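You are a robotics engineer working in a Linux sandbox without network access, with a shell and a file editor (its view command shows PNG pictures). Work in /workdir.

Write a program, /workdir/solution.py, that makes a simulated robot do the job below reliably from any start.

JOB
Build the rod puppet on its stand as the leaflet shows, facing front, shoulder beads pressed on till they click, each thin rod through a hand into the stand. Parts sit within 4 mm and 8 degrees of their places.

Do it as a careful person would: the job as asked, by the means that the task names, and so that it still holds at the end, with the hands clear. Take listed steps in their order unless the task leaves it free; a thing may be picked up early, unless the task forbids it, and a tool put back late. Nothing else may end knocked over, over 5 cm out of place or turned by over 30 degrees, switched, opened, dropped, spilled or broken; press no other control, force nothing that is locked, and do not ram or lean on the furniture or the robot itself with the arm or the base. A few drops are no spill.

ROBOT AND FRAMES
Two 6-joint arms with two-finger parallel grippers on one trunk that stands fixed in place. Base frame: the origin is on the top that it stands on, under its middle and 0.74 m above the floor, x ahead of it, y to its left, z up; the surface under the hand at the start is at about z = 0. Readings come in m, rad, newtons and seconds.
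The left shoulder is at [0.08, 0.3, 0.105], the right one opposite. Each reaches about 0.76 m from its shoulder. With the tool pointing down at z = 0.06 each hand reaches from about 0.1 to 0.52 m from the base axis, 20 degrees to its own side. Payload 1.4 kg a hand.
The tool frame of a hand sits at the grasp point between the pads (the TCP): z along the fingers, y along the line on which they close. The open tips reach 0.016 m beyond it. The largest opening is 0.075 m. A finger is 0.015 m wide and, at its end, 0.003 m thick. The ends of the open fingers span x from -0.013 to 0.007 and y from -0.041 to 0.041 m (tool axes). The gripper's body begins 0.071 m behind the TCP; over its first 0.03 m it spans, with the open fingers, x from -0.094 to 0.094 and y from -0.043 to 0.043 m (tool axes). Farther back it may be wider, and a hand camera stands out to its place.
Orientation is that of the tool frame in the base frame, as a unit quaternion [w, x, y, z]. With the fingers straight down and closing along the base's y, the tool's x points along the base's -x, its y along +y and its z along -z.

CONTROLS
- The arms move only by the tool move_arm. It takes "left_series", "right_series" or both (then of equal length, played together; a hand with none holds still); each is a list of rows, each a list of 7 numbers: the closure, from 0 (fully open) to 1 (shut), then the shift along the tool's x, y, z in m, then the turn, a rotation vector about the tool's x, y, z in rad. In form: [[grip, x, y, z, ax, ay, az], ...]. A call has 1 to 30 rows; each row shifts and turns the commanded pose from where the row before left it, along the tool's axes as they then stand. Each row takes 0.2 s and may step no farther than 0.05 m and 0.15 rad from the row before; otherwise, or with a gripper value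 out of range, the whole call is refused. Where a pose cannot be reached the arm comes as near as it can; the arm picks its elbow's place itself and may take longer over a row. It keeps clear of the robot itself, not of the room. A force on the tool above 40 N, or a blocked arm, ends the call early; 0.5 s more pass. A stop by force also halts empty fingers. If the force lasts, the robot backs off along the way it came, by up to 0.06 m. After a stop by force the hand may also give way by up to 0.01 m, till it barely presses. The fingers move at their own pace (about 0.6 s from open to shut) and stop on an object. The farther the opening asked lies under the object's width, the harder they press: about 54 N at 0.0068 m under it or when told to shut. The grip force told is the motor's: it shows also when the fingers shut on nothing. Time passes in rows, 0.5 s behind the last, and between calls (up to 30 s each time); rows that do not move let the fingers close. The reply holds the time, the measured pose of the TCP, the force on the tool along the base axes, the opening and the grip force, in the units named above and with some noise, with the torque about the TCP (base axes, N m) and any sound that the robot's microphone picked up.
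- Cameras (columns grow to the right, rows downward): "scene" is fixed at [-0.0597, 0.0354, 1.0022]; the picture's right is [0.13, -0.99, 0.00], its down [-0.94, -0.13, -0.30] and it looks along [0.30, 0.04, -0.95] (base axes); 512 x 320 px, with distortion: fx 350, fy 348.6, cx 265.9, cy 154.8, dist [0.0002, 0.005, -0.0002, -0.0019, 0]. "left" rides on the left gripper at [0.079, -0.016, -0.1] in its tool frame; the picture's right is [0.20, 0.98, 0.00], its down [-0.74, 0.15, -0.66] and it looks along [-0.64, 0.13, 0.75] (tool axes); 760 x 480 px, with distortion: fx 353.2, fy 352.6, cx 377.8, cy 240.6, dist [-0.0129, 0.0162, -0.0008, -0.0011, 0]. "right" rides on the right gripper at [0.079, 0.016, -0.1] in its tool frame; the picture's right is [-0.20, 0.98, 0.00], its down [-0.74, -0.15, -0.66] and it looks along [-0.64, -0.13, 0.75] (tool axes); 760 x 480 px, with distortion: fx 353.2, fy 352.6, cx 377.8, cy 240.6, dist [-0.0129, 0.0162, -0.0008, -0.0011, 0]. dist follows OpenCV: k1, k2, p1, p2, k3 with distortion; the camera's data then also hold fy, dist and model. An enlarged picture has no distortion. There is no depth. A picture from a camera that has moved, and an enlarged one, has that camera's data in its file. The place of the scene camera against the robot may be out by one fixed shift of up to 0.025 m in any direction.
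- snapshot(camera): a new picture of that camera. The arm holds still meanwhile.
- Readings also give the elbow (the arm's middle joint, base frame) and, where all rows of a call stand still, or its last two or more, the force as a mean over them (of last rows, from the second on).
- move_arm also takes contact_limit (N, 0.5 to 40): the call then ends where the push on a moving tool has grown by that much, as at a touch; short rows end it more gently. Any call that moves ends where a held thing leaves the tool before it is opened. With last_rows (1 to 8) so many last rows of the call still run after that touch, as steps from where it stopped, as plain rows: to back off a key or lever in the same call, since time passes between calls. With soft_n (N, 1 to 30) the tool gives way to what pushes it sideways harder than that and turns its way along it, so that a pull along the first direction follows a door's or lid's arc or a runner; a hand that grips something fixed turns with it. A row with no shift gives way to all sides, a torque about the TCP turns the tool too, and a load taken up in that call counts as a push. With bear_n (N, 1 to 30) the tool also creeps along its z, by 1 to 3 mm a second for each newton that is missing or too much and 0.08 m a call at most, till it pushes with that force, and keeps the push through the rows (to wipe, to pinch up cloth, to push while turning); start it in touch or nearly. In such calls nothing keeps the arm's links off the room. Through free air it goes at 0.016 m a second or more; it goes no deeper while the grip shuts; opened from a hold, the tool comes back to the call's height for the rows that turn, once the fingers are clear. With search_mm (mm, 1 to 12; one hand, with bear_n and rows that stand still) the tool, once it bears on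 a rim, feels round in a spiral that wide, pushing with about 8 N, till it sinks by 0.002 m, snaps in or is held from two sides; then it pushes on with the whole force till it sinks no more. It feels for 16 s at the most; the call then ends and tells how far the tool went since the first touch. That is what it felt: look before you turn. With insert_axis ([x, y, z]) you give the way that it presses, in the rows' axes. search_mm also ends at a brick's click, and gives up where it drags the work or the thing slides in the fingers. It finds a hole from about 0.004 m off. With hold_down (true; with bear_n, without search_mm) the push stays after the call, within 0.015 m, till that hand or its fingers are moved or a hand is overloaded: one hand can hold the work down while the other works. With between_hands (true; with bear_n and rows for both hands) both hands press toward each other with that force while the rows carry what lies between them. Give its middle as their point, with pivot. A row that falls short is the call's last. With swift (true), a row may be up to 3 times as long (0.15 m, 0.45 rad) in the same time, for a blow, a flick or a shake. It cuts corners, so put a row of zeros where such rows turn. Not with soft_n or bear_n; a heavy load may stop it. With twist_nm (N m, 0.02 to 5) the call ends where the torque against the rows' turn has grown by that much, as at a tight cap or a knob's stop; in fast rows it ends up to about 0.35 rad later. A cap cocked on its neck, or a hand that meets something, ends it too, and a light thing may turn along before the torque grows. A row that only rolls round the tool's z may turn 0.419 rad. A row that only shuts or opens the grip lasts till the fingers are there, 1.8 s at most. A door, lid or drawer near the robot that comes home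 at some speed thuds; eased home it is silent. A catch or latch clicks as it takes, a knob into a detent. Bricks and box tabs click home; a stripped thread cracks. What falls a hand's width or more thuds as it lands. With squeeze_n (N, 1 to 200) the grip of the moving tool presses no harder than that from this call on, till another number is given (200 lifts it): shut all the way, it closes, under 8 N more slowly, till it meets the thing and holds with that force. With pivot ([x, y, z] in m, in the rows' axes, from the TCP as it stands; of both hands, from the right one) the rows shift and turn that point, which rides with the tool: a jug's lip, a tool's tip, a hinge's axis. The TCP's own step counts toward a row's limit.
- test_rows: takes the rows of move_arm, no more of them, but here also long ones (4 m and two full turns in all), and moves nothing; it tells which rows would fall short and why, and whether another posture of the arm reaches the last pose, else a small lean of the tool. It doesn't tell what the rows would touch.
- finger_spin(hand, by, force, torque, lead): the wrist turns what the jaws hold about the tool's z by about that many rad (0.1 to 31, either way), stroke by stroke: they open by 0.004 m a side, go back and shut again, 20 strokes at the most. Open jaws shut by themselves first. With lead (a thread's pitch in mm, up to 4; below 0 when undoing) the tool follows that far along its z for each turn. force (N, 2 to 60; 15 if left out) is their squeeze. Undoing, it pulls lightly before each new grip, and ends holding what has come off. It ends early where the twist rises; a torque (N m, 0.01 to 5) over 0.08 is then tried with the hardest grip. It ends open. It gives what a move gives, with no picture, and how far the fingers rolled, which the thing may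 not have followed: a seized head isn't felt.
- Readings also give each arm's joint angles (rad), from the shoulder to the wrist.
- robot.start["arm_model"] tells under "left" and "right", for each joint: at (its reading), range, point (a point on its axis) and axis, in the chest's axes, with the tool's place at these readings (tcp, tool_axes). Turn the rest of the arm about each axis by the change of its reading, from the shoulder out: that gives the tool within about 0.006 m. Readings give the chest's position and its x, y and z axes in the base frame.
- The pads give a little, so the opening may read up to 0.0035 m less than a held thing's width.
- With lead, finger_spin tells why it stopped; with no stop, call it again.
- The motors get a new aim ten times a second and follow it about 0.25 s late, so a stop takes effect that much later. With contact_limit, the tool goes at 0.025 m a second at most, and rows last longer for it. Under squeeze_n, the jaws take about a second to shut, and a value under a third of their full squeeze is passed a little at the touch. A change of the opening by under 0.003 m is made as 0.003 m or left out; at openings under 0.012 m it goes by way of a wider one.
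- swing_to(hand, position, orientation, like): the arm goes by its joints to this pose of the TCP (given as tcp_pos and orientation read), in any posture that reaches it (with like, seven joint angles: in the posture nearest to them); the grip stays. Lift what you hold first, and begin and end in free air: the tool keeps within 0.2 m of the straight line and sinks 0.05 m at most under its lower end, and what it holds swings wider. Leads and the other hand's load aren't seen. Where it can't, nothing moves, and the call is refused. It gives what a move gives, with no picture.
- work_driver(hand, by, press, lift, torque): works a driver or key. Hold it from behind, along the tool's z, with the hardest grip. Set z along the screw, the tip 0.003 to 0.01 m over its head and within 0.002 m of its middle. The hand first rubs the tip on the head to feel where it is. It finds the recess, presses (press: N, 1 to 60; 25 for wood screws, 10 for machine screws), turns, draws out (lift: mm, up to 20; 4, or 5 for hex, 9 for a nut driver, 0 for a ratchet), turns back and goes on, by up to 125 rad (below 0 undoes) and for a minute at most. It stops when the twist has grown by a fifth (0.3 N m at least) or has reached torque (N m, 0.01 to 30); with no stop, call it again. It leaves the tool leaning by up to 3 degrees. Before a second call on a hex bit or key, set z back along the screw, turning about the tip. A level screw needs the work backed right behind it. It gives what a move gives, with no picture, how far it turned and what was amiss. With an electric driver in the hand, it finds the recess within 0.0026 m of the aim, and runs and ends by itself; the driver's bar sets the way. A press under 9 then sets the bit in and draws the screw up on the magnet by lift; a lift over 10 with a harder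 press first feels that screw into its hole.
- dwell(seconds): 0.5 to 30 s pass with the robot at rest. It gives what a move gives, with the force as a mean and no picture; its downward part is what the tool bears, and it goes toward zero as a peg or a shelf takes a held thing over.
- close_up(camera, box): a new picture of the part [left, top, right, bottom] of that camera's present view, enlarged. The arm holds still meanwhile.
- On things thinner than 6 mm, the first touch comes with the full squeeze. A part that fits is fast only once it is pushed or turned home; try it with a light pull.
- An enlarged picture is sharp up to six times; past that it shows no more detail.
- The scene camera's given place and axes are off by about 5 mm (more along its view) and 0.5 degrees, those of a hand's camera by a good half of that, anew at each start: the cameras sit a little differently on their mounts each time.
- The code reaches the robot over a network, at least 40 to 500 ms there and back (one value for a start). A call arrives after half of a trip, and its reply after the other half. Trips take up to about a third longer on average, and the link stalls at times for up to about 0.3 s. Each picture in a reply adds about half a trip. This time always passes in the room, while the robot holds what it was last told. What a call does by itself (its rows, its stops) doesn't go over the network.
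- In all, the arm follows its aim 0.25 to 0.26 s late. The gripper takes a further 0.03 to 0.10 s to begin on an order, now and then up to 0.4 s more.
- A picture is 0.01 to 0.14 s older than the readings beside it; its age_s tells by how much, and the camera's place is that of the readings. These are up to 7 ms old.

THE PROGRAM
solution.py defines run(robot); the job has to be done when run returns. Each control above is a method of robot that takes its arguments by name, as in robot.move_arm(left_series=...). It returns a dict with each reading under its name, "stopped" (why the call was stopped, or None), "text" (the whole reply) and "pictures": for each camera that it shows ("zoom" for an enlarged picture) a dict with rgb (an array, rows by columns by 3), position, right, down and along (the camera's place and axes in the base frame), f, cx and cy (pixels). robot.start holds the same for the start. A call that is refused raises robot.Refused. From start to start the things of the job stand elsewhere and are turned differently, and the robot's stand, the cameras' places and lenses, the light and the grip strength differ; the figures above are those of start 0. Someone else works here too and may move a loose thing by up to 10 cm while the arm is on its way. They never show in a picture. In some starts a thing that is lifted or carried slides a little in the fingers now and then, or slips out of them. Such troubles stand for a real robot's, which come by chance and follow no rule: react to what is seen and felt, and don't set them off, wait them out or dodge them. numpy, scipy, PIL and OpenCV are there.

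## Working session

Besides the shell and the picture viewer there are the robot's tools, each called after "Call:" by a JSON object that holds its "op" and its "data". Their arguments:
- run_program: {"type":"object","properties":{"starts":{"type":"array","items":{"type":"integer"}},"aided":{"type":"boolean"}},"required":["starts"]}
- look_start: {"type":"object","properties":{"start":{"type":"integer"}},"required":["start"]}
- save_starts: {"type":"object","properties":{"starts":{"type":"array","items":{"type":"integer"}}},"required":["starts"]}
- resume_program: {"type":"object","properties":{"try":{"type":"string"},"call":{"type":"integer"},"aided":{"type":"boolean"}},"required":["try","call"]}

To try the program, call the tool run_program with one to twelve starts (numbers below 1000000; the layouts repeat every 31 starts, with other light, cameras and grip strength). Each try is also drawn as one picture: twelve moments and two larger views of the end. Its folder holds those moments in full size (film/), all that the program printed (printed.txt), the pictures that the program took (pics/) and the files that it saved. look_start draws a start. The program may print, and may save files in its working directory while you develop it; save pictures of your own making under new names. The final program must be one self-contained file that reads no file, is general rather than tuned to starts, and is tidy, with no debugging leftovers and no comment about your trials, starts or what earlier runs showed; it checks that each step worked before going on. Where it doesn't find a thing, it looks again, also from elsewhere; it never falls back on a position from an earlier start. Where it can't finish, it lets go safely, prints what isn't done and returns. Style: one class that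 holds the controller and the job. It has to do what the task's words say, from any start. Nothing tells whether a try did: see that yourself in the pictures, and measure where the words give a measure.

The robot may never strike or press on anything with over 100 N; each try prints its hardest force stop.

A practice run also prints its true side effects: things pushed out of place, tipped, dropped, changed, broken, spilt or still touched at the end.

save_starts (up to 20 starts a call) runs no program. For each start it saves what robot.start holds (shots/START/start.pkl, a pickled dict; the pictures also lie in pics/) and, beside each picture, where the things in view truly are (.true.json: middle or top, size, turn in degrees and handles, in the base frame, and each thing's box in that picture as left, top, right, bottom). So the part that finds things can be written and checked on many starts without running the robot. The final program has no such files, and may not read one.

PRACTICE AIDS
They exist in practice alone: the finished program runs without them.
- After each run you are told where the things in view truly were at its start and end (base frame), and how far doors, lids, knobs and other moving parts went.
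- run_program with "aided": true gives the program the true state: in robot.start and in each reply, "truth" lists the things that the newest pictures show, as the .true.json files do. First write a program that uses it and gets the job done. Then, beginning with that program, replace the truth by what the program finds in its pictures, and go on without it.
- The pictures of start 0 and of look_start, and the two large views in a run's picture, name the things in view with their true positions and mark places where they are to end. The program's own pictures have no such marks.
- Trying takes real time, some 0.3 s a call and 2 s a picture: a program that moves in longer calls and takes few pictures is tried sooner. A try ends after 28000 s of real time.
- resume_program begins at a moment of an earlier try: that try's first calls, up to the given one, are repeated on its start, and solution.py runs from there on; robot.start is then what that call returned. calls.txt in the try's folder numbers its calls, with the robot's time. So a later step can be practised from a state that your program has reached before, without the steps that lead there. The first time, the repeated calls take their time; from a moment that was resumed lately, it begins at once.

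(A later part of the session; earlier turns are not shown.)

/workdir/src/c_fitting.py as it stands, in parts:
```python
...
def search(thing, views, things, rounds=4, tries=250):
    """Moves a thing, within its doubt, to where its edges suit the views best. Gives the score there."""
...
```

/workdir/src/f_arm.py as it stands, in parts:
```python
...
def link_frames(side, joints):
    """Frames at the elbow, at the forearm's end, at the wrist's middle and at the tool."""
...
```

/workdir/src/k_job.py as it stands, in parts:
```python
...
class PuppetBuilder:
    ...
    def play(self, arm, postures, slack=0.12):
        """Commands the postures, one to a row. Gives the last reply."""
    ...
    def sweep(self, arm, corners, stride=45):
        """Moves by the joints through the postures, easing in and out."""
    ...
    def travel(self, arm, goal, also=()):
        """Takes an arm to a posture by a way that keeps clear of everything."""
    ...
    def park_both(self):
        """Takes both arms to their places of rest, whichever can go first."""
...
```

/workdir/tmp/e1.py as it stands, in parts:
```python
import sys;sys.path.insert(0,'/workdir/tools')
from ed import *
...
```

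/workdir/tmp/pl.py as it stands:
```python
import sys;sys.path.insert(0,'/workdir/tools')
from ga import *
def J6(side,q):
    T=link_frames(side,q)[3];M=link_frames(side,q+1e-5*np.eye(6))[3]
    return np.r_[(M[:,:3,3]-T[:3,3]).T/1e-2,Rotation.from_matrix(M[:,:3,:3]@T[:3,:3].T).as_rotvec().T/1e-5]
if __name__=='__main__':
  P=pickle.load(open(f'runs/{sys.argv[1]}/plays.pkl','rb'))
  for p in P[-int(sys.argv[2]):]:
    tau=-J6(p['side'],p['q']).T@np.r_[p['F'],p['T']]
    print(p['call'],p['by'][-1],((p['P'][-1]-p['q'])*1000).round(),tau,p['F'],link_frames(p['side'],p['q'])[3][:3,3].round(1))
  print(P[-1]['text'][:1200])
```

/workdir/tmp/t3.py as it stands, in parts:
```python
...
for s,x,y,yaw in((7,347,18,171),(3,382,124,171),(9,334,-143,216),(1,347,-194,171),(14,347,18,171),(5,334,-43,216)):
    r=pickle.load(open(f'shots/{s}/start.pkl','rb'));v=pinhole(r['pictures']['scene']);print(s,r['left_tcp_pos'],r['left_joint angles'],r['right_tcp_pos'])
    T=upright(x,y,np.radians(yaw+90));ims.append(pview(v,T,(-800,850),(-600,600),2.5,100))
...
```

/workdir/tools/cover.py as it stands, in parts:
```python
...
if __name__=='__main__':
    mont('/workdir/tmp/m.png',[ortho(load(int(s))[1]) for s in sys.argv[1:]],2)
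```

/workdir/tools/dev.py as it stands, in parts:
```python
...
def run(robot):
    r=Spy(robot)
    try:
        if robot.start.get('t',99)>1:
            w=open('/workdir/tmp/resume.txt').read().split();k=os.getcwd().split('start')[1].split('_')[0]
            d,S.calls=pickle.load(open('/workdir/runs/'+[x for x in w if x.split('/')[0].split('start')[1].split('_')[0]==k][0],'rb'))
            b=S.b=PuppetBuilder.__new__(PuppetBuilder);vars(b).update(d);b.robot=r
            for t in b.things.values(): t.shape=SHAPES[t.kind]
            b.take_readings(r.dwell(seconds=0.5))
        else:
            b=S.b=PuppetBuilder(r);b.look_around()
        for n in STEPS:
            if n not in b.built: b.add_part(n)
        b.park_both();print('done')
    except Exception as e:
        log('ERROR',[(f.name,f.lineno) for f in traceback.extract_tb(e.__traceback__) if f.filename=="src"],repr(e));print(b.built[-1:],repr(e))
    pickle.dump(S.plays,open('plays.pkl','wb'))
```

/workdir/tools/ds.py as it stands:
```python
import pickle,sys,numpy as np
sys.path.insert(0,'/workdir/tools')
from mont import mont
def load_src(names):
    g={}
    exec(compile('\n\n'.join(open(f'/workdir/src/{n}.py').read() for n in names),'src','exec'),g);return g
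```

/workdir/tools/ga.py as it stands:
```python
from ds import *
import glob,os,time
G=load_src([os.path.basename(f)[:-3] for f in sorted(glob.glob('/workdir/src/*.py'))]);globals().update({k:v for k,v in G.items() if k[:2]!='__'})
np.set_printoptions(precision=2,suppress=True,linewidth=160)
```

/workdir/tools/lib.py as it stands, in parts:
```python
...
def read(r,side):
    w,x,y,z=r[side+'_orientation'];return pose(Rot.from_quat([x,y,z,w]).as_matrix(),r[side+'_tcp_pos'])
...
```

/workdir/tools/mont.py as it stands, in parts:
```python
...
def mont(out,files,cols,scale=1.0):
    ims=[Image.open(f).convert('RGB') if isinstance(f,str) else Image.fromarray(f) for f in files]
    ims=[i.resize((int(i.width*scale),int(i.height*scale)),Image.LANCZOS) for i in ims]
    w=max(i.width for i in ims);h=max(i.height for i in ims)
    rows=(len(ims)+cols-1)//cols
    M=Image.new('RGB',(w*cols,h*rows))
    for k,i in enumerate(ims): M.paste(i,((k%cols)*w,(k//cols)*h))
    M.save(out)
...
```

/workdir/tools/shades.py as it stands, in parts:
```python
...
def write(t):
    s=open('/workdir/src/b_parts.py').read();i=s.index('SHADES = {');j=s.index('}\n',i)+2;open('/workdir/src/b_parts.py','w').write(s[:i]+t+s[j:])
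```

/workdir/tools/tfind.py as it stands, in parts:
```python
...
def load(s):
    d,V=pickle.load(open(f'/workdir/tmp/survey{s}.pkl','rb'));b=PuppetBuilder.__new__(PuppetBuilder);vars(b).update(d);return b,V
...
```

View /workdir/tmp/m.jpg

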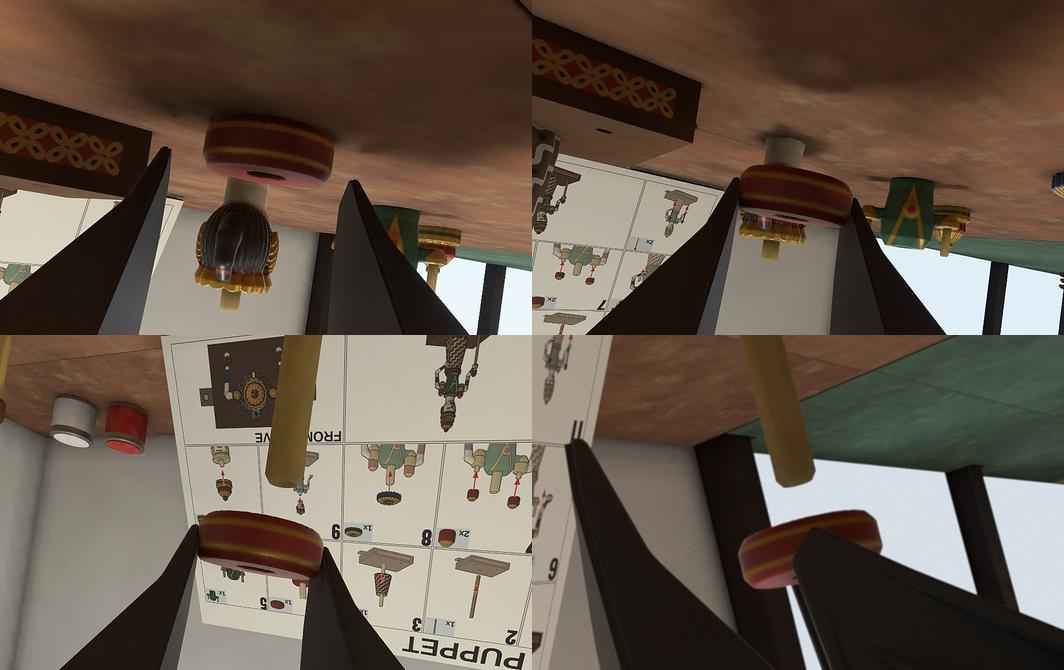

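Call:
{"op": "run_program", "data": {"starts": [0,1,2,3,4,5]}}

```text
start 0: the program ran to its end; ended at 331 s after 184 calls; force stops 0; side effects: puppet sash is still touched; puppet sash does not stay where it was left; picture: runs/013_start0/film.png
truly, at the start (base frame, m): thick main rod middle [0.392, -0.166, 0.101], turned -99.0 degrees; batik puppet skirt middle [0.185, 0.06, 0.039], turned -83.0 degrees; red sash ring middle [0.247, 0.126, 0.007], turned 142.0 degrees; green puppet torso middle [0.341, 0.271, 0.027], turned -53.0 degrees; blue collar middle [0.241, 0.307, 0.006], turned -45.0 degrees; white-faced puppet head middle [0.334, 0.16, 0.036], turned 126.0 degrees; gold puppet crown middle [0.393, 0.372, 0.021], turned 37.0 degrees; red-cuffed puppet arm middle [0.117, -0.109, 0.054], turned -64.0 degrees; thin hand rod middle [0.379, -0.243, 0.07], turned -99.0 degrees; blue-cuffed puppet arm middle [0.157, -0.192, 0.054], turned -64.0 degrees; thin hand rod middle [0.368, -0.312, 0.07], turned -99.0 degrees; red shoulder bead middle [0.26, -0.335, 0.008], turned -99.0 degrees; red shoulder bead middle [0.298, -0.358, 0.008], turned 131.0 degrees; rod holder middle [0.375, -0.239, 0.013], turned -99.0 degrees; red paint tin middle [0.604, -0.388, 0.025], turned -99.0 degrees; white paint tin middle [0.568, -0.449, 0.025], turned -59.0 degrees
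truly, at the end (base frame, m): thick main rod middle [0.348, 0.017, 0.101], turned -70.0 degrees; batik puppet skirt middle [0.347, 0.018, 0.066], turned -23.0 degrees; red sash ring middle [0.349, 0.015, 0.187], turned 73.0 degrees; green puppet torso middle [0.341, 0.271, 0.027], turned -53.0 degrees; blue collar middle [0.241, 0.307, 0.006], turned -45.0 degrees; white-faced puppet head middle [0.334, 0.16, 0.036], turned 126.0 degrees; gold puppet crown middle [0.393, 0.372, 0.021], turned 37.0 degrees; red-cuffed puppet arm middle [0.117, -0.109, 0.054], turned -64.0 degrees; blue-cuffed puppet arm middle [0.157, -0.192, 0.054], turned -64.0 degrees; red shoulder bead middle [0.26, -0.335, 0.008], turned -99.0 degrees; arm holder middle [0.145, -0.146, 0.042], turned -64.0 degrees; puppet leaflet middle [0.621, -0.026, 0.133], turned -99.0 degrees; rod holder middle [0.375, -0.239, 0.013], turned -99.0 degrees
['skirt'] Setback('the sash sticks on its way down')

start 1: the program ran to its end; ended at 480 s after 205 calls; force stops 0; side effects: none; picture: runs/013_start1/film.png
truly, at the start (base frame, m): thick main rod middle [0.383, -0.416, 0.101], turned -91.0 degrees; batik puppet skirt middle [0.485, -0.005, 0.039], turned 92.0 degrees; red sash ring middle [0.212, -0.173, 0.007], turned -98.0 degrees; green puppet torso middle [0.335, 0.24, 0.027], turned 10.0 degrees; blue collar middle [0.332, -0.042, 0.006], turned -80.0 degrees; white-faced puppet head middle [0.51, 0.157, 0.036], turned -52.0 degrees; gold puppet crown middle [0.419, -0.053, 0.021], turned -26.0 degrees; red-cuffed puppet arm middle [0.203, -0.394, 0.054], turned -137.0 degrees; thin hand rod middle [0.391, -0.489, 0.07], turned -90.0 degrees; blue-cuffed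 puppet arm middle [0.136, -0.457, 0.054], turned -137.0 degrees; thin hand rod middle [0.391, -0.559, 0.07], turned -90.0 degrees; red shoulder bead middle [0.226, -0.464, 0.008], turned -73.0 degrees; red shoulder bead middle [0.173, -0.576, 0.008], turned -114.0 degrees; arm holder middle [0.176, -0.432, 0.042], turned -137.0 degrees; rod holder middle [0.386, -0.487, 0.013], turned -90.0 degrees; folded yellow t-shirt middle [0.374, 0.649, 0.031], turned -98.0 degrees
truly, at the end (base frame, m): thick main rod middle [0.346, -0.193, 0.101], turned -44.0 degrees; batik puppet skirt middle [0.346, -0.193, 0.065], turned 124.0 degrees; red sash ring middle [0.347, -0.193, 0.111], turned -96.0 degrees; green puppet torso middle [0.289, 0.3, 0.027], turned 5.0 degrees; blue collar middle [0.332, -0.042, 0.006], turned -80.0 degrees; white-faced puppet head middle [0.51, 0.157, 0.036], turned -52.0 degrees; gold puppet crown middle [0.419, -0.053, 0.021], turned -26.0 degrees; red-cuffed puppet arm middle [0.203, -0.394, 0.054], turned -137.0 degrees; thin hand rod middle [0.391, -0.489, 0.07], turned -90.0 degrees; blue-cuffed puppet arm middle [0.136, -0.457, 0.054], turned -137.0 degrees; thin hand rod middle [0.391, -0.559, 0.07], turned -90.0 degrees; folded yellow t-shirt middle [0.374, 0.649, 0.031], turned -98.0 degrees; folded yellow t-shirt middle [0.382, 0.649, 0.01], turned -101.0 degrees
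['sash'] Missing('the torso is not where it was')

start 2: the program ran to its end; ended at 332 s after 152 calls; force stops 0; side effects: none; picture: runs/013_start2/film.png
truly, at the start (base frame, m): thick main rod middle [0.349, -0.426, 0.101], turned -93.0 degrees; batik puppet skirt middle [0.462, -0.041, 0.039], turned 58.0 degrees; red sash ring middle [0.108, -0.129, 0.007], turned 180.0 degrees; green puppet torso middle [0.379, 0.084, 0.027], turned 42.0 degrees; white-faced puppet head middle [0.246, 0.227, 0.036], turned -52.0 degrees; gold puppet crown middle [0.339, 0.177, 0.021], turned -7.0 degrees; red-cuffed puppet arm middle [0.15, -0.35, 0.054], turned -105.0 degrees; thin hand rod middle [0.345, -0.504, 0.07], turned -93.0 degrees; blue-cuffed puppet arm middle [0.126, -0.438, 0.054], turned -106.0 degrees; red shoulder bead middle [0.121, -0.592, 0.008], turned -29.0 degrees; red shoulder bead middle [0.237, -0.584, 0.008], turned -133.0 degrees; arm holder middle [0.147, -0.397, 0.042], turned -106.0 degrees; rod holder middle [0.34, -0.501, 0.013], turned -93.0 degrees; folded yellow t-shirt middle [0.374, 0.649, 0.031], turned -98.0 degrees; folded yellow t-shirt middle [0.382, 0.649, 0.01], turned -101.0 degrees
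truly, at the end (base frame, m): thick main rod middle [0.345, -0.194, 0.101], turned -43.0 degrees; batik puppet skirt middle [0.345, -0.194, 0.065], turned 18.0 degrees; red sash ring middle [0.108, -0.129, 0.007], turned 180.0 degrees; green puppet torso middle [0.379, 0.084, 0.027], turned 42.0 degrees; blue collar middle [0.204, 0.017, 0.006], turned -155.0 degrees; white-faced puppet head middle [0.246, 0.227, 0.036], turned -52.0 degrees; gold puppet crown middle [0.339, 0.177, 0.021], turned -7.0 degrees; red-cuffed puppet arm middle [0.15, -0.35, 0.054], turned -105.0 degrees; thin hand rod middle [0.345, -0.504, 0.07], turned -93.0 degrees; arm holder middle [0.147, -0.397, 0.042], turned -106.0 degrees; rod holder middle [0.34, -0.501, 0.013], turned -93.0 degrees; folded yellow t-shirt middle [0.374, 0.649, 0.031], turned -98.0 degrees
['skirt'] Setback('the right arm was stopped: None')

start 3: the program ran to its end; ended at 473 s after 224 calls; force stops 0; side effects: puppet torso is still touched; picture: runs/013_start3/film.png
truly, at the start (base frame, m): thick main rod middle [0.427, -0.06, 0.101], turned -99.0 degrees; batik puppet skirt middle [0.442, 0.297, 0.039], turned 144.0 degrees; red sash ring middle [0.259, 0.256, 0.007], turned 62.0 degrees; green puppet torso middle [0.466, 0.526, 0.027], turned -64.0 degrees; blue collar middle [0.236, 0.172, 0.006], turned 169.0 degrees; white-faced puppet head middle [0.35, 0.237, 0.036], turned 156.0 degrees; gold puppet crown middle [0.277, 0.494, 0.021], turned -99.0 degrees; red-cuffed puppet arm middle [0.248, -0.023, 0.054], turned -89.0 degrees; thin hand rod middle [0.415, -0.137, 0.07], turned -99.0 degrees; blue-cuffed puppet arm middle [0.249, -0.115, 0.054], turned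 -90.0 degrees; thin hand rod middle [0.404, -0.206, 0.07], turned -99.0 degrees; rod holder middle [0.41, -0.133, 0.013], turned -99.0 degrees; white paint tin middle [0.604, -0.343, 0.025], turned -59.0 degrees; red paint tin middle [0.639, -0.282, 0.025], turned -99.0 degrees; arm holder middle [0.258, -0.069, 0.042], turned -90.0 degrees; puppet leaflet middle [0.656, 0.08, 0.133], turned -99.0 degrees
truly, at the end (base frame, m): thick main rod middle [0.381, 0.127, 0.101], turned -81.0 degrees; batik puppet skirt middle [0.381, 0.126, 0.065], turned 155.0 degrees; red sash ring middle [0.381, 0.127, 0.111], turned -18.0 degrees; green puppet torso middle [0.381, 0.128, 0.17], turned -99.0 degrees; blue collar middle [0.236, 0.172, 0.006], turned 169.0 degrees; white-faced puppet head middle [0.35, 0.237, 0.036], turned 156.0 degrees; gold puppet crown middle [0.277, 0.494, 0.021], turned -99.0 degrees; red-cuffed puppet arm middle [0.248, -0.023, 0.054], turned -89.0 degrees; blue-cuffed puppet arm middle [0.249, -0.115, 0.054], turned -90.0 degrees; arm holder middle [0.258, -0.069, 0.042], turned -90.0 degrees; puppet leaflet middle [0.656, 0.08, 0.133], turned -99.0 degrees; rod holder middle [0.41, -0.133, 0.013], turned -99.0 degrees; red paint tin middle [0.639, -0.282, 0.025], turned -99.0 degrees; white paint tin middle [0.604, -0.343, 0.025], turned -59.0 degrees
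['sash'] Setback('the torso sticks on its way down')

start 4: the program ran to its end; ended at 435 s after 221 calls; force stops 0; side effects: puppet sash is still touched; puppet sash does not stay where it was left; picture: runs/013_start4/film.png
truly, at the start (base frame, m): thick main rod middle [0.381, -0.271, 0.101], turned -90.0 degrees; red sash ring middle [0.122, 0.047, 0.007], turned 10.0 degrees; green puppet torso middle [0.257, 0.388, 0.027], turned -61.0 degrees; blue collar middle [0.172, -0.04, 0.006], turned -71.0 degrees; white-faced puppet head middle [0.226, 0.03, 0.036], turned -48.0 degrees; gold puppet crown middle [0.493, 0.196, 0.021], turned -71.0 degrees; red-cuffed puppet arm middle [0.222, -0.274, 0.054], turned -86.0 degrees; thin hand rod middle [0.382, -0.349, 0.07], turned -90.0 degrees; blue-cuffed puppet arm middle [0.229, -0.366, 0.054], turned -86.0 degrees; thin hand rod middle [0.383, -0.419, 0.07], turned -90.0 degrees; rod holder middle [0.377, -0.346, 0.013], turned -90.0 degrees; arm holder middle [0.235, -0.32, 0.042], turned -86.0 degrees; red paint tin middle [0.604, -0.459, 0.025], turned -99.0 degrees; puppet leaflet middle [0.621, -0.097, 0.133], turned -99.0 degrees; white paint tin middle [0.568, -0.52, 0.025], turned -59.0 degrees
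truly, at the end (base frame, m): thick main rod middle [0.348, -0.05, 0.101], turned -71.0 degrees; batik puppet skirt middle [0.347, -0.051, 0.066], turned 95.0 degrees; red sash ring middle [0.35, -0.049, 0.182], turned -59.0 degrees; green puppet torso middle [0.257, 0.388, 0.027], turned -61.0 degrees; blue collar middle [0.172, -0.04, 0.006], turned -71.0 degrees; white-faced puppet head middle [0.226, 0.03, 0.036], turned -48.0 degrees; gold puppet crown middle [0.493, 0.196, 0.021], turned -71.0 degrees; red-cuffed puppet arm middle [0.222, -0.274, 0.054], turned -86.0 degrees; thin hand rod middle [0.382, -0.349, 0.07], turned -90.0 degrees; blue-cuffed puppet arm middle [0.229, -0.366, 0.054], turned -86.0 degrees; thin hand rod middle [0.383, -0.419, 0.07], turned -90.0 degrees; red shoulder bead middle [0.206, -0.482, 0.008], turned 39.0 degrees; puppet leaflet middle [0.621, -0.097, 0.133], turned -99.0 degrees; arm holder middle [0.235, -0.32, 0.042], turned -86.0 degrees; rod holder middle [0.377, -0.346, 0.013], turned -90.0 degrees
['skirt'] Setback('the sash sticks on its way down')

start 5: the program ran to its end; ended at 672 s after 399 calls; force stops 0; side effects: puppet bead0 is still touched; picture: runs/013_start5/film.png
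truly, at the start (base frame, m): thick main rod middle [0.499, -0.148, 0.101], turned -65.0 degrees; batik puppet skirt middle [0.22, 0.08, 0.039], turned -76.0 degrees; red sash ring middle [0.211, -0.088, 0.007], turned -105.0 degrees; green puppet torso middle [0.311, 0.204, 0.027], turned 80.0 degrees; blue collar middle [0.253, -0.202, 0.006], turned -145.0 degrees; white-faced puppet head middle [0.177, 0.179, 0.036], turned -15.0 degrees; gold puppet crown middle [0.038, 0.138, 0.021], turned 169.0 degrees; red-cuffed puppet arm middle [0.412, -0.267, 0.054], turned -83.0 degrees; thin hand rod middle [0.533, -0.218, 0.07], turned -65.0 degrees; blue-cuffed puppet arm middle [0.423, -0.358, 0.054], turned -84.0 degrees; thin hand rod middle [0.563, -0.282, 0.07], turned -65.0 degrees; red shoulder bead middle [0.477, -0.469, 0.008], turned -62.0 degrees; arm holder middle [0.426, -0.311, 0.042], turned -83.0 degrees; rod holder middle [0.527, -0.218, 0.013], turned -65.0 degrees; puppet leaflet middle [0.558, 0.12, 0.133], turned -54.0 degrees; white paint tin middle [0.82, -0.216, 0.025], turned -14.0 degrees
truly, at the end (base frame, m): thick main rod middle [0.333, -0.043, 0.101], turned -35.0 degrees; batik puppet skirt middle [0.332, -0.043, 0.065], turned -20.0 degrees; red sash ring middle [0.332, -0.043, 0.111], turned -155.0 degrees; green puppet torso middle [0.333, -0.044, 0.145], turned -49.0 degrees; white-faced puppet head middle [0.177, 0.179, 0.036], turned -15.0 degrees; gold puppet crown middle [0.038, 0.138, 0.021], turned 169.0 degrees; red-cuffed puppet arm middle [0.294, -0.033, 0.135], turned -43.0 degrees; thin hand rod middle [0.533, -0.218, 0.07], turned -65.0 degrees; blue-cuffed puppet arm middle [0.338, -0.083, 0.131], turned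 -54.0 degrees; thin hand rod middle [0.563, -0.282, 0.07], turned -65.0 degrees; red shoulder bead middle [0.353, -0.065, 0.177], turned -32.0 degrees; red shoulder bead middle [0.316, -0.023, 0.173], turned -18.0 degrees; rod holder middle [0.527, -0.218, 0.013], turned -65.0 degrees; puppet leaflet middle [0.558, 0.12, 0.133], turned -54.0 degrees; arm holder middle [0.426, -0.312, 0.042], turned -83.0 degrees
['first bead'] Refused('row 1 steps farther than a row can; nothing moved')
```

```bash
cd /workdir && grep -h "TEXT\|STOPPED\|REFUSED" runs/013_*/log.txt | cut -c1-200; cat > tmp/fr.py <<'E'
import sys;sys.path.insert(0,'/workdir/tools')
from ga import *
def loads(q):
    a1=q[...,1];a2=a1+q[...,2]-FOREARM_BEND
    F=link_frames('left',q*[0,1,1,1,1,1])
    c=(F[3]@[-44,0,-110,1])[...,0]
    return F[0][...,0,3]-80,F[1][...,0,3]-F[0][...,0,3],c-F[1][...,0,3]
def data(run):
    R=[]
    for p in pickle.load(open(f'{run}/plays.pkl','rb')):
        if p['by'][-1] not in('glide','sweep') or {'lower','press'}&set(p['by']): continue
        P=np.r_[[p['c0']],p['P']];d=np.diff(P,axis=0)
        k=np.flatnonzero(np.abs(d).max(1)>1e-9)
        if not len(k): continue
        R.append(Record(side=p['side'],by=p['by'],dir=np.sign(d[k[-1]]),last=d[k[-1]],moved=p['q']-p['q0'],lag=P[-1]-p['q'],q=p['q'],call=p['call']))
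    return R
if __name__=='__main__':
    W=300;ims=[]
    for run in sys.argv[1:]:
      R=data(run)
      for j in range(1,5):
        im=np.full((W,W,3),255,np.uint8)
        for y in range(-40,41,10): cv2.line(im,(0,150-y*3),(W,150-y*3),(200,200,200) if y else (0,0,0))
        for r in R:
            e,f,h=loads(r.q);x=[0,(e+.6*f+.35*h+100)/500,(f+.6*h)/400,(h+100)/300,(r.q[4]+1.5)/3][j]
            if r.moved[j]*r.dir[j]>0.004:
                cv2.circle(im,(int(x*W),int(150-r.lag[j]*3000)),2,{('left',1):(255,0,0),('left',-1):(0,0,255),('right',1):(255,160,0),('right',-1):(0,190,190)}[r.side,r.dir[j]],-1 if r.by[-1]=='glide' else 1)
        cv2.putText(im,run[-6:]+' J%d'%(j+1),(3,14),0,0.5,(0,0,0));ims.append(im)
    mont('tmp/m.png',ims,4)
E
python tmp/fr.py runs/013_start{0,3,5}
```

```text
 148  326 TEXT right hand out of reach, approached as far as the arm can: row 4 (row 4: the arm would meet the robot's body; short by 0.006 m and 0.0 rad)
 358  608 TEXT heard: snap
 398  672 REFUSED move_arm row 1 steps farther than a row can; nothing moved
```

View /workdir/tmp/m.png

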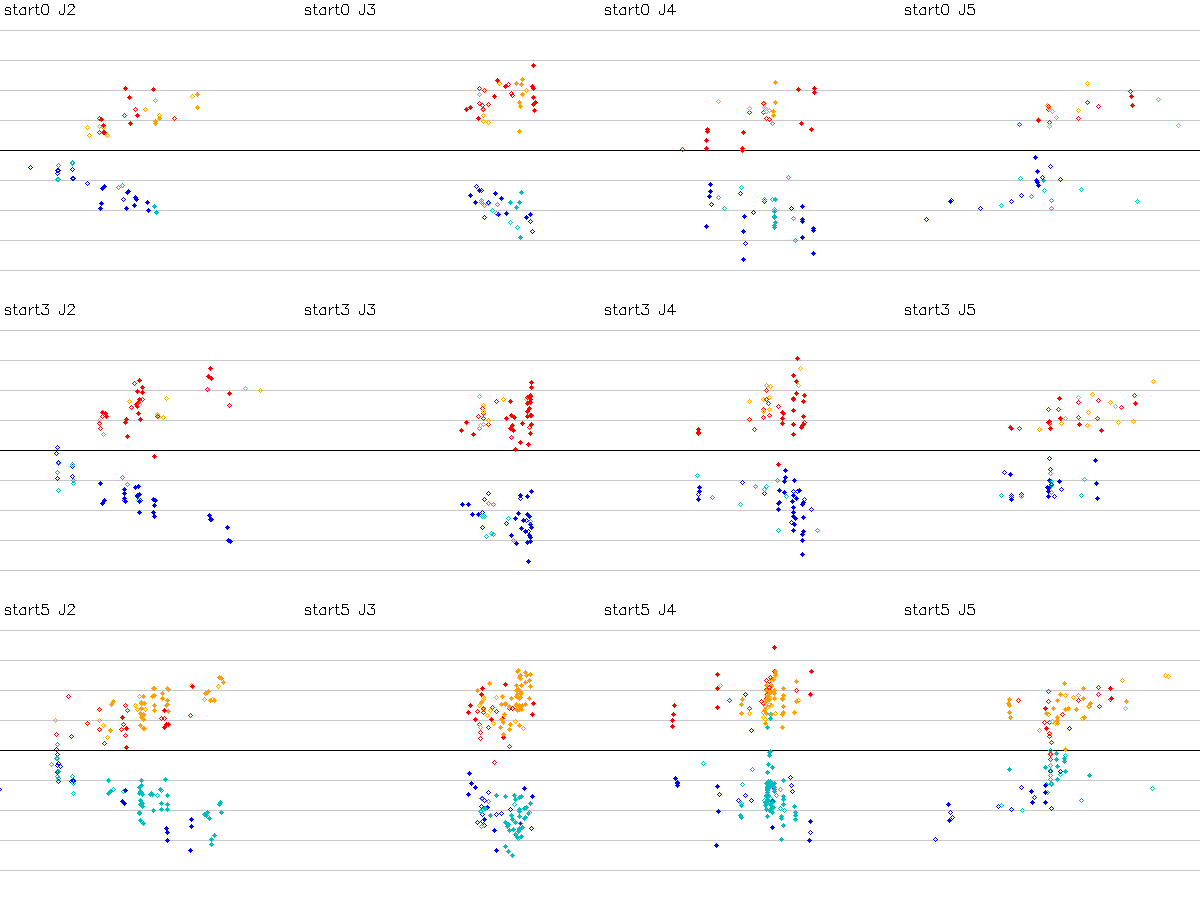

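```bash
cd /workdir && python - <<'E'
s=open('/workdir/tools/dev.py').read()
s=s.replace("        for n in STEPS:\n","        if os.path.exists('/workdir/tmp/exp.py'): exec(open('/workdir/tmp/exp.py').read(),{**globals(),'b':b});return\n        for n in STEPS:\n")
open('/workdir/tools/dev.py','w').write(s)
E
cat > tmp/exp.py <<'E'
b.park_both();a=b.arms[1];q0=np.array([-0.2,0.15,1.45,0.9,0.1,0.1]);b.travel(a,q0);D={}
def go(tag,P):
    b.play(a,list(P));D.setdefault(tag,[]).append((P[-1],a.joints))
d=np.array([1,1,-1,1,1,1.])*1e-3
for k in range(45): go('creep',[q0+d*2*k])
for s in (6,12,20,35):
    for way in(-1,1):
        for k in range(12 if s<30 else 7): go(('step',s,way),[a.command+d*s*way])
rng=np.random.default_rng(0)
for k in range(10):
    q=q0+rng.normal(size=6)*0.01
    b.sweep(a,[q-d*70]);go('ramp',np.linspace(q-d*70,q,4)[1:])
for k in range(10):
    b.sweep(a,[q0-d*70]);go('same',np.linspace(q0-d*70,q0,4)[1:])
A=np.array([12,35,-40,45,35,25])*1e-3
for k in range(10):
    q=q0+rng.normal(size=6)*0.01
    go('dither',[q]+[q+A*(-1)**i*(1-i/20) for i in range(14)]+[q])
pickle.dump(D,open('/workdir/tmp/fr.pkl','wb'))
E
```

```text
(no output)
```

Call:
{"op": "resume_program", "data": {"try": "011_start0", "call": 311}}

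```text
start 0: the program ran to its end; ended at 737 s after 185 calls; force stops 0; side effects: none; picture: runs/014_start0/film.png
truly, at the start (base frame, m): thick main rod middle [0.392, -0.166, 0.101], turned -99.0 degrees; batik puppet skirt middle [0.185, 0.06, 0.039], turned -83.0 degrees; red sash ring middle [0.247, 0.126, 0.007], turned 142.0 degrees; green puppet torso middle [0.341, 0.271, 0.027], turned -53.0 degrees; blue collar middle [0.241, 0.307, 0.006], turned -45.0 degrees; white-faced puppet head middle [0.334, 0.16, 0.036], turned 126.0 degrees; gold puppet crown middle [0.393, 0.372, 0.021], turned 37.0 degrees; red-cuffed puppet arm middle [0.117, -0.109, 0.054], turned -64.0 degrees; thin hand rod middle [0.379, -0.243, 0.07], turned -99.0 degrees; blue-cuffed puppet arm middle [0.157, -0.192, 0.054], turned -64.0 degrees; thin hand rod middle [0.368, -0.312, 0.07], turned -99.0 degrees; red shoulder bead middle [0.26, -0.335, 0.008], turned -99.0 degrees; red shoulder bead middle [0.298, -0.358, 0.008], turned 131.0 degrees; rod holder middle [0.375, -0.239, 0.013], turned -99.0 degrees; red paint tin middle [0.604, -0.388, 0.025], turned -99.0 degrees; white paint tin middle [0.568, -0.449, 0.025], turned -59.0 degrees
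truly, at the end (base frame, m): thick main rod middle [0.346, 0.019, 0.101], turned -67.0 degrees; batik puppet skirt middle [0.346, 0.019, 0.065], turned -23.0 degrees; red sash ring middle [0.346, 0.019, 0.111], turned 83.0 degrees; green puppet torso middle [0.346, 0.02, 0.145], turned -102.0 degrees; blue collar middle [0.241, 0.307, 0.006], turned -45.0 degrees; white-faced puppet head middle [0.334, 0.16, 0.036], turned 126.0 degrees; red-cuffed puppet arm middle [0.333, 0.059, 0.133], turned -104.0 degrees; thin hand rod middle [0.379, -0.243, 0.07], turned -99.0 degrees; blue-cuffed puppet arm middle [0.318, -0.012, 0.132], turned -98.0 degrees; thin hand rod middle [0.368, -0.312, 0.07], turned -99.0 degrees; red shoulder bead middle [0.26, -0.335, 0.008], turned -99.0 degrees; red shoulder bead middle [0.298, -0.358, 0.008], turned 131.0 degrees; white paint tin middle [0.568, -0.449, 0.025], turned -59.0 degrees; red paint tin middle [0.604, -0.388, 0.025], turned -99.0 degrees; rod holder middle [0.375, -0.239, 0.013], turned -99.0 degrees; puppet leaflet middle [0.621, -0.026, 0.133], turned -99.0 degrees
```

```bash
cd /workdir && python - <<'E'
import pickle,numpy as np
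np.set_printoptions(precision=1,suppress=True,linewidth=220)
D=pickle.load(open('tmp/fr.pkl','rb'))
for k,v in D.items():
    L=1000*np.array([c-q for c,q in v])
    if k=='creep':
        for j in range(5): print(' '.join('%d'%round(x) for x in L[:,j]))
    elif k[0]=='step':
        L=L[max(2,int(50/k[1])):];print(k,L.mean(0),L.std(0))
    else: print(k,L.mean(0),L.std(0))
E
```

```text
-8 -4 -5 -3 -1 0 0 1 1 2 1 1 0 2 4 2 2 3 4 2 1 3 3 3 2 1 1 3 2 4 5 3 4 4 1 3 2 1 2 3 3 1 1 2 3
12 15 16 11 13 14 16 15 20 15 16 18 20 15 18 21 22 22 24 18 19 17 19 22 19 18 19 18 20 22 25 27 19 19 19 16 17 20 20 22 17 20 20 22 16
-17 -20 -20 -18 -19 -20 -22 -19 -25 -20 -22 -23 -24 -21 -24 -28 -29 -30 -32 -24 -25 -26 -28 -31 -26 -24 -26 -27 -29 -32 -34 -37 -31 -27 -27 -23 -23 -26 -25 -29 -25 -28 -28 -30 -23
-21 -16 -13 -10 -8 -4 -2 -4 2 1 4 5 7 6 8 13 15 16 19 18 17 18 21 24 22 19 21 22 24 27 28 31 23 22 23 22 21 24 23 27 21 23 23 26 17
12 11 15 14 14 13 14 13 12 15 14 15 16 12 13 12 11 9 11 14 16 15 11 12 14 14 14 10 12 12 11 10 11 13 13 12 13 15 13 9 12 14 12 15 14
('step', 6, -1) [ -9.2 -22.8  15.  -16.8 -16.  -14.5] [0.8 2.8 2.9 2.3 1.4 0.9]
('step', 6, 1) [  3.3  19.3 -27.2  22.8  13.7  11.3] [1.1 3.9 5.5 3.9 1.6 1.3]
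('step', 12, -1) [ -9.3 -20.7  14.6 -19.3 -16.  -15.3] [1.7 2.1 3.3 2.9 2.3 2. ]
('step', 12, 1) [  0.8  19.7 -29.2  24.6  16.8  10.2] [1.4 3.1 4.1 3.  3.2 2.6]
('step', 20, -1) [ -9.6 -20.5  14.5 -20.4 -16.  -16.5] [2.  3.9 4.2 3.2 2.8 2.3]
('step', 20, 1) [  0.8  18.3 -27.9  24.9  17.8  11.5] [1.4 2.4 4.2 3.7 2.1 1.9]
('step', 35, -1) [ -9.5 -17.1  14.6 -27.3 -19.5 -23.2] [1.  3.1 2.7 1.9 2.3 2.2]
('step', 35, 1) [  1.2  17.5 -26.   26.1  20.6  16.2] [1.1 1.8 1.4 1.2 2.2 1.5]
ramp [  1.4  19.7 -30.6  26.4  17.8  13.7] [1.9 1.1 2.9 2.1 3.  1.9]
same [  0.8  19.2 -29.7  24.9  18.2  14.5] [1.1 2.2 3.8 3.5 1.7 1.8]
dither [-5.8 -4.  -3.2 -3.6  0.2 -5.1] [2.2 5.5 3.9 4.  3.3 3.4]
```

```bash
cd /workdir && cat > tmp/t.py <<'E'
import sys;sys.path.insert(0,'/workdir/tools')
from ga import *
import json
np.set_printoptions(precision=1)
P=pickle.load(open('runs/013_start5/plays.pkl','rb'))
import re
# arm at rest: consecutive readings of the idle arm
def rd(t,k): return np.array(json.loads(re.search(k+r': (\[.*\])',t).group(1)))
D=[]
for a,b in zip(P,P[1:]):
    if a['side']==b['side']=='right' and b['call']==a['call']+1:
        D.append(np.r_[rd(b['text'],'left_tcp_pos')-rd(a['text'],'left_tcp_pos'),rd(b['text'],'left_orientation')-rd(a['text'],'left_orientation'),rd(b['text'],'left_joint angles')-rd(a['text'],'left_joint angles'),rd(b['text'],'left_elbow')-rd(a['text'],'left_elbow'),b['other']-a['other']])
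print((1000*np.std(D,0)/2**.5).round(2).tolist())
E=np.array([p['q']-[p['raw'][0],p['raw'][1],p['raw'][3],p['raw'][4],np.pi/2-p['raw'][5],p['raw'][6]] for p in P if p['side']=='right'])*1000
print(E.mean(0),E.std(0))
D=pickle.load(open('tmp/fr.pkl','rb'))
X=np.array([link_frames('right',c)[3][:3,3]-link_frames('right',q)[3][:3,3] for c,q in D['creep']]);print(X[15:].T)
for k,v in D.items():
    X=np.array([link_frames('right',c)[3][:3,3]-link_frames('right',q)[3][:3,3] for c,q in v])
    if k[0]=='step': X=X[max(2,int(50/k[1])):]
    print(k,X.mean(0),X.std(0).round(2).tolist())
print(open(sorted(glob.glob('runs/013_start5/pics/*zoom.json'))[-1]).read().replace('\n','').replace('  ',''))
E
python tmp/t.py
```

```text
[0.05, 0.05, 0.1, 0.28, 0.2, 0.19, 0.19, 0.22, 0.27, 0.0, 0.6, 0.35, 0.26, 0.26, 0.09, 0.06, 0.07, 0.44, 0.55, 0.76, 0.8, 0.6, 0.7]
[ 0.  -0.  -0.1  0.1  0.   0.1] [1.  1.  1.2 1.3 1.4 1.2]
[[ 4.   3.8  3.9  3.9  2.   2.3  2.2  2.1  2.2  1.6  1.6  1.6  1.5  1.6  1.7  1.9  1.9  2.   1.6  1.3  0.6  0.9  0.9  1.   0.9  1.3  1.5  1.4  1.3  1.7]
 [ 2.6  2.4  2.9  3.2  3.3  3.   3.5  3.1  3.1  3.2  2.6  2.9  3.2  2.9  3.7  3.9  3.2  3.8  4.2  2.8  3.3  3.3  3.   3.   2.9  3.4  3.   2.9  3.3  3.4]
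 [ 0.5  0.2  0.3  0.1  0.1 -0.3  0.6  0.7  0.4  0.  -0.1 -0.4  0.5  0.2 -0.1 -0.4 -0.7  1.2  0.2  0.1 -0.3 -0.5 -0.6 -1.1 -1.2  0.5  0.1 -0.  -0.3  0.3]]
creep [3.2 2.6 0.6] [2.14, 1.25, 1.14]
('step', 6, -1) [-1.6 -6.9  5. ] [0.38, 0.13, 0.37]
('step', 6, 1) [1.4 3.9 0. ] [0.48, 0.31, 0.25]
('step', 12, -1) [-1.3 -7.   4.7] [0.58, 0.39, 0.39]
('step', 12, 1) [1.5 3.3 0.4] [0.44, 0.3, 0.6]
('step', 20, -1) [-1.8 -7.1  5. ] [0.41, 0.7, 0.26]
('step', 20, 1) [1.5 3.5 0.4] [0.54, 0.49, 0.78]
('step', 35, -1) [-0.6 -8.3  4.5] [0.26, 0.25, 0.12]
('step', 35, 1) [0.8 4.5 0. ] [0.39, 0.31, 0.45]
ramp [1.8 3.8 0.6] [0.26, 0.44, 0.58]
same [1.9 3.7 0.7] [0.43, 0.43, 0.46]
dither [ 0.5 -2.8  3.1] [1.36, 1.14, 1.61]
{"position": [0.3207, 0.1529, 0.4681], "right": [0.3233, -0.6578, 0.6803], "down": [-0.9336, -0.1038, 0.3432], "along": [-0.155, -0.746, -0.6477], "f": 1586.8, "cx": 591.9, "cy": 742.0, "age_s": 0.048}
```

```bash
cd /workdir && rm tmp/exp.py; cat > tmp/t.py <<'E'
import sys;sys.path.insert(0,'/workdir/tools');sys.path.insert(0,'/workdir/tmp')
from fr import *
np.set_printoptions(precision=1)
P=pickle.load(open('runs/013_start5/plays.pkl','rb'))
def raw(p): s=-SIDES[p['side']];r=p['raw'];return np.array([s*r[0],r[1],r[3],r[4],s*(np.pi/2-r[5]),s*r[6]])
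E=np.array([link_frames(p['side'],p['q'])[3][:3,3]-link_frames(p['side'],raw(p))[3][:3,3] for p in P]);print(E.mean(0).round(2).tolist(),E.std(0).round(2).tolist())
def grav(q):
    def H(q):
        F=link_frames('left',q);return 2.0*F[0][...,2,3]+1.0*F[1][...,2,3]+1.3*(F[3]@[-40,0,-120,1])[...,2]
    return -(H(q+1e-5*np.eye(6))-H(q))/1e-5/100
ALL=[]
for run in sorted(glob.glob('runs/013_*')):
  R=data(run)
  for r in R: r.g=grav(r.q)
  for side in SIDES: ALL.append([r for r in R if r.side==side])
pickle.dump(ALL,open('tmp/all.pkl','wb'))
for j in range(6):
    C=[];res=[]
    for R in ALL:
        R=[r for r in R if r.moved[j]*r.dir[j]>0.004]
        if len(R)<25: continue
        A=np.array([[1,r.g[j],r.dir[j],r.dir[j]*abs(r.g[j]),r.dir[j]*min(abs(r.last[j])*50,1)] for r in R]);y=np.array([r.lag[j]*1000 for r in R])
        c=least_squares(lambda c:np.r_[A@c-y,c*.1],np.zeros(5),loss='soft_l1',f_scale=3).x;C.append(c);res+=list(A@c-y)
    print(j,'g',np.percentile([r.g[j] for R in ALL for r in R],[5,50,95]),np.mean(C,0).round(2).tolist(),np.std(C,0),'res',1.48*np.median(np.abs(res)).round(1),np.std(res).round(1))
E
python tmp/t.py
```

```text
[-0.0, -0.01, 0.05] [0.23, 0.25, 0.3]
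0 g [ 0.  0. -0.] [0.15, 0.0, 4.38, 0.0, 3.47] [1.2 0.  1.  0.  2.9] res 3.2560000000000002 4.9
1 g [-1.   4.4  9.8] [0.01, -0.53, 6.61, 1.44, 3.19] [1.2 0.3 1.2 0.3 2.3] res 3.404 4.2
2 g [5.3 6.3 6.9] [-2.18, -0.23, -1.01, 2.81, 3.01] [9.4 1.6 4.8 0.9 1.9] res 4.588 5.2
3 g [-0.   0.8  1.3] [-1.1, -0.86, 10.79, 4.44, 4.65] [3.7 3.3 4.4 4.7 1.7] res 4.144 6.2
4 g [-0.3  0.   0.4] [-0.04, -10.83, 9.17, 7.39, 5.02] [1.3 8.3 1.6 9.6 4. ] res 3.404 4.6
5 g [-0.  0.  0.] [-0.44, 0.93, 7.67, 8.77, 5.43] [ 1.7 13.3  1.5 11.7  1. ] res 3.7 6.1
```

```bash
cd /workdir && cat > tmp/t.py <<'E'
import sys;sys.path.insert(0,'/workdir/tools');sys.path.insert(0,'/workdir/tmp')
from fr import *
ALL=pickle.load(open('tmp/all.pkl','rb'));ims=[]
F0=np.array([4.4,6.6,0,10.8,9.2,7.7]);M=np.array([0,1.44,2.65,4.4,7,0]);Sg=np.array([0,-.5,-.5,-2,-8,0])
for R in ALL[11],:
  for j in 0,1,2,5:
    im=np.full((180,1100,3),255,np.uint8)
    for y in range(-20,21,10): cv2.line(im,(0,90-y*4),(1100,90-y*4),(200,200,200) if y else (0,0,0))
    for r in R:
        if r.moved[j]*r.dir[j]>0.004:
            e=r.lag[j]*1000-Sg[j]*r.g[j]-r.dir[j]*(F0[j]+M[j]*abs(r.g[j])+4*min(abs(r.last[j])*50,1))
            cv2.circle(im,(int(r.call*2.7),int(90-e*4)),3,(255,0,0) if r.dir[j]>0 else (0,0,255),-1 if r.by[-1]=='glide' else 1)
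    ims.append(im)
mont('tmp/m.png',ims,1)
E
python tmp/t.py; grep STEP runs/013_start5/log.txt | cut -c1-34 | tr -s ' \n' ' '
```

```text
 52 102 === STEP main rod cpu 28 85 161 === STEP skirt cpu 31 131 248 === STEP sash cpu 36 172 322 === STEP torso cpu 40 210 385 === STEP red arm cpu 44 246 442 === STEP blue arm cpu 49 306 529 === STEP first bead cpu 364 614 === STEP second bead cpu 
```

View /workdir/tmp/m.png

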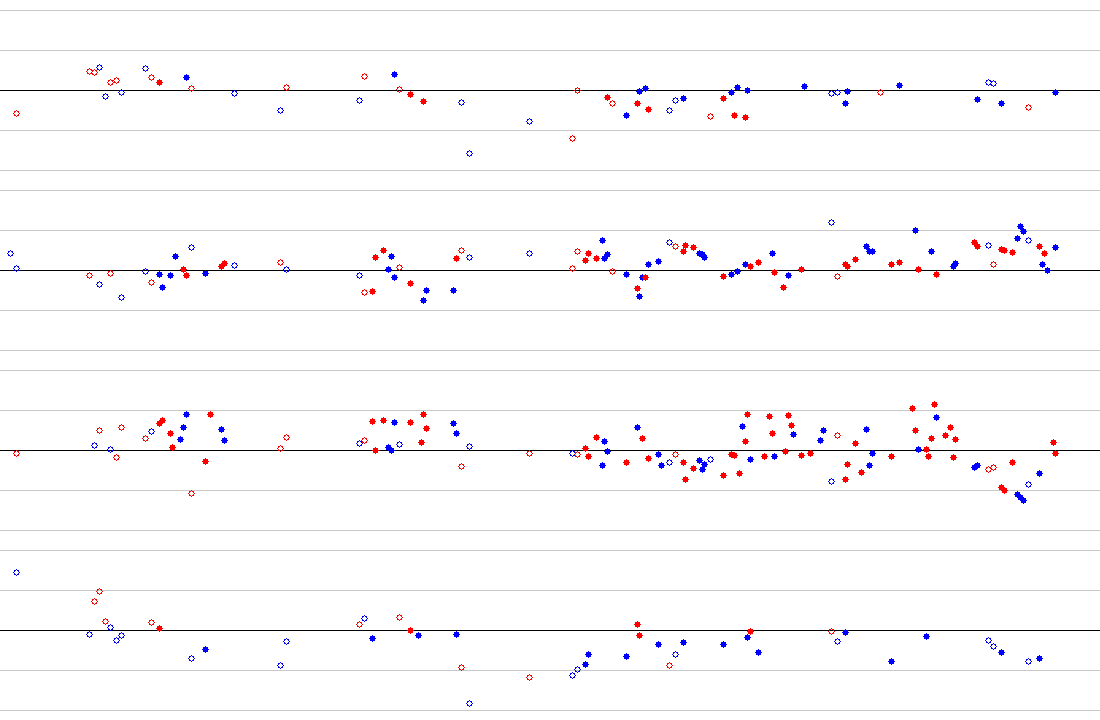

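```bash
cd /workdir && cat > tmp/t.py <<'E'
import sys;sys.path.insert(0,'/workdir/tools');sys.path.insert(0,'/workdir/tmp')
from fr import *
from pl import J6
ALL=pickle.load(open('tmp/all.pkl','rb'));ALL=[R for R in ALL if len(R)>20]
for R in ALL:
    for r in R: r.J=J6(r.side,r.q)[:3];r.ok=r.moved*r.dir>0.003;r.sp=np.minimum(abs(r.last)*50,1)
def run(x,out=0):
    F0,M,Sg=x[:6],x[6:12],x[12:18];E=[];X=[]
    for R in ALL:
        b=np.zeros(6);f=np.zeros(6)
        for r in R:
            if r.by[-1]=='sweep': b*=x[22]
            e=(r.lag*1000-b-Sg*r.g-r.dir*(f+F0+M*abs(r.g)+x[18]*r.sp))*r.ok
            if r.by[-1]=='glide': E.append(e);X.append(r.J@e)
            e=np.clip(e,-8,8);b=b+e*(x[19] if r.by[-1]=='glide' else x[21]);f=f+x[20]*e*r.dir
    E,X=np.array(E),np.array(X)
    if out: print(1.48*np.median(abs(X),0),X.std(0),np.percentile(abs(X),90,axis=0),[round(1.48*np.median(abs(e[e!=0])),1) for e in E.T])
    return np.r_[0.15*E.ravel(),X.ravel(),0.05*x]
x=np.r_[4.4,6.6,0,10.8,9.2,7.7,0,1.44,2.65,4.4,7,0,0,-.5,-.5,-2,-8,0,4,.4,.1,.3,.8]
run(x,1);x=least_squares(run,x,loss='soft_l1',f_scale=.7,max_nfev=15).x;run(x,1);print(x)
E
python tmp/t.py
```

```text
[0.69 0.64 1.25] [0.95 0.91 1.84] [1.49 1.51 3.04] [np.float64(2.7), np.float64(3.2), np.float64(4.9), np.float64(5.8), np.float64(3.4), np.float64(3.9)]
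[0.69 0.66 1.06] [0.94 0.87 1.81] [1.48 1.41 3.05] [np.float64(2.5), np.float64(2.9), np.float64(4.3), np.float64(5.4), np.float64(3.7), np.float64(3.6)]
[  2.83   9.22   0.18  10.17   8.95   6.82   0.     1.28   2.5    5.99   8.19   0.72   0.    -0.5   -0.69  -1.04 -10.94   0.11   3.81   0.26   0.03   0.29
   0.6 ]
```

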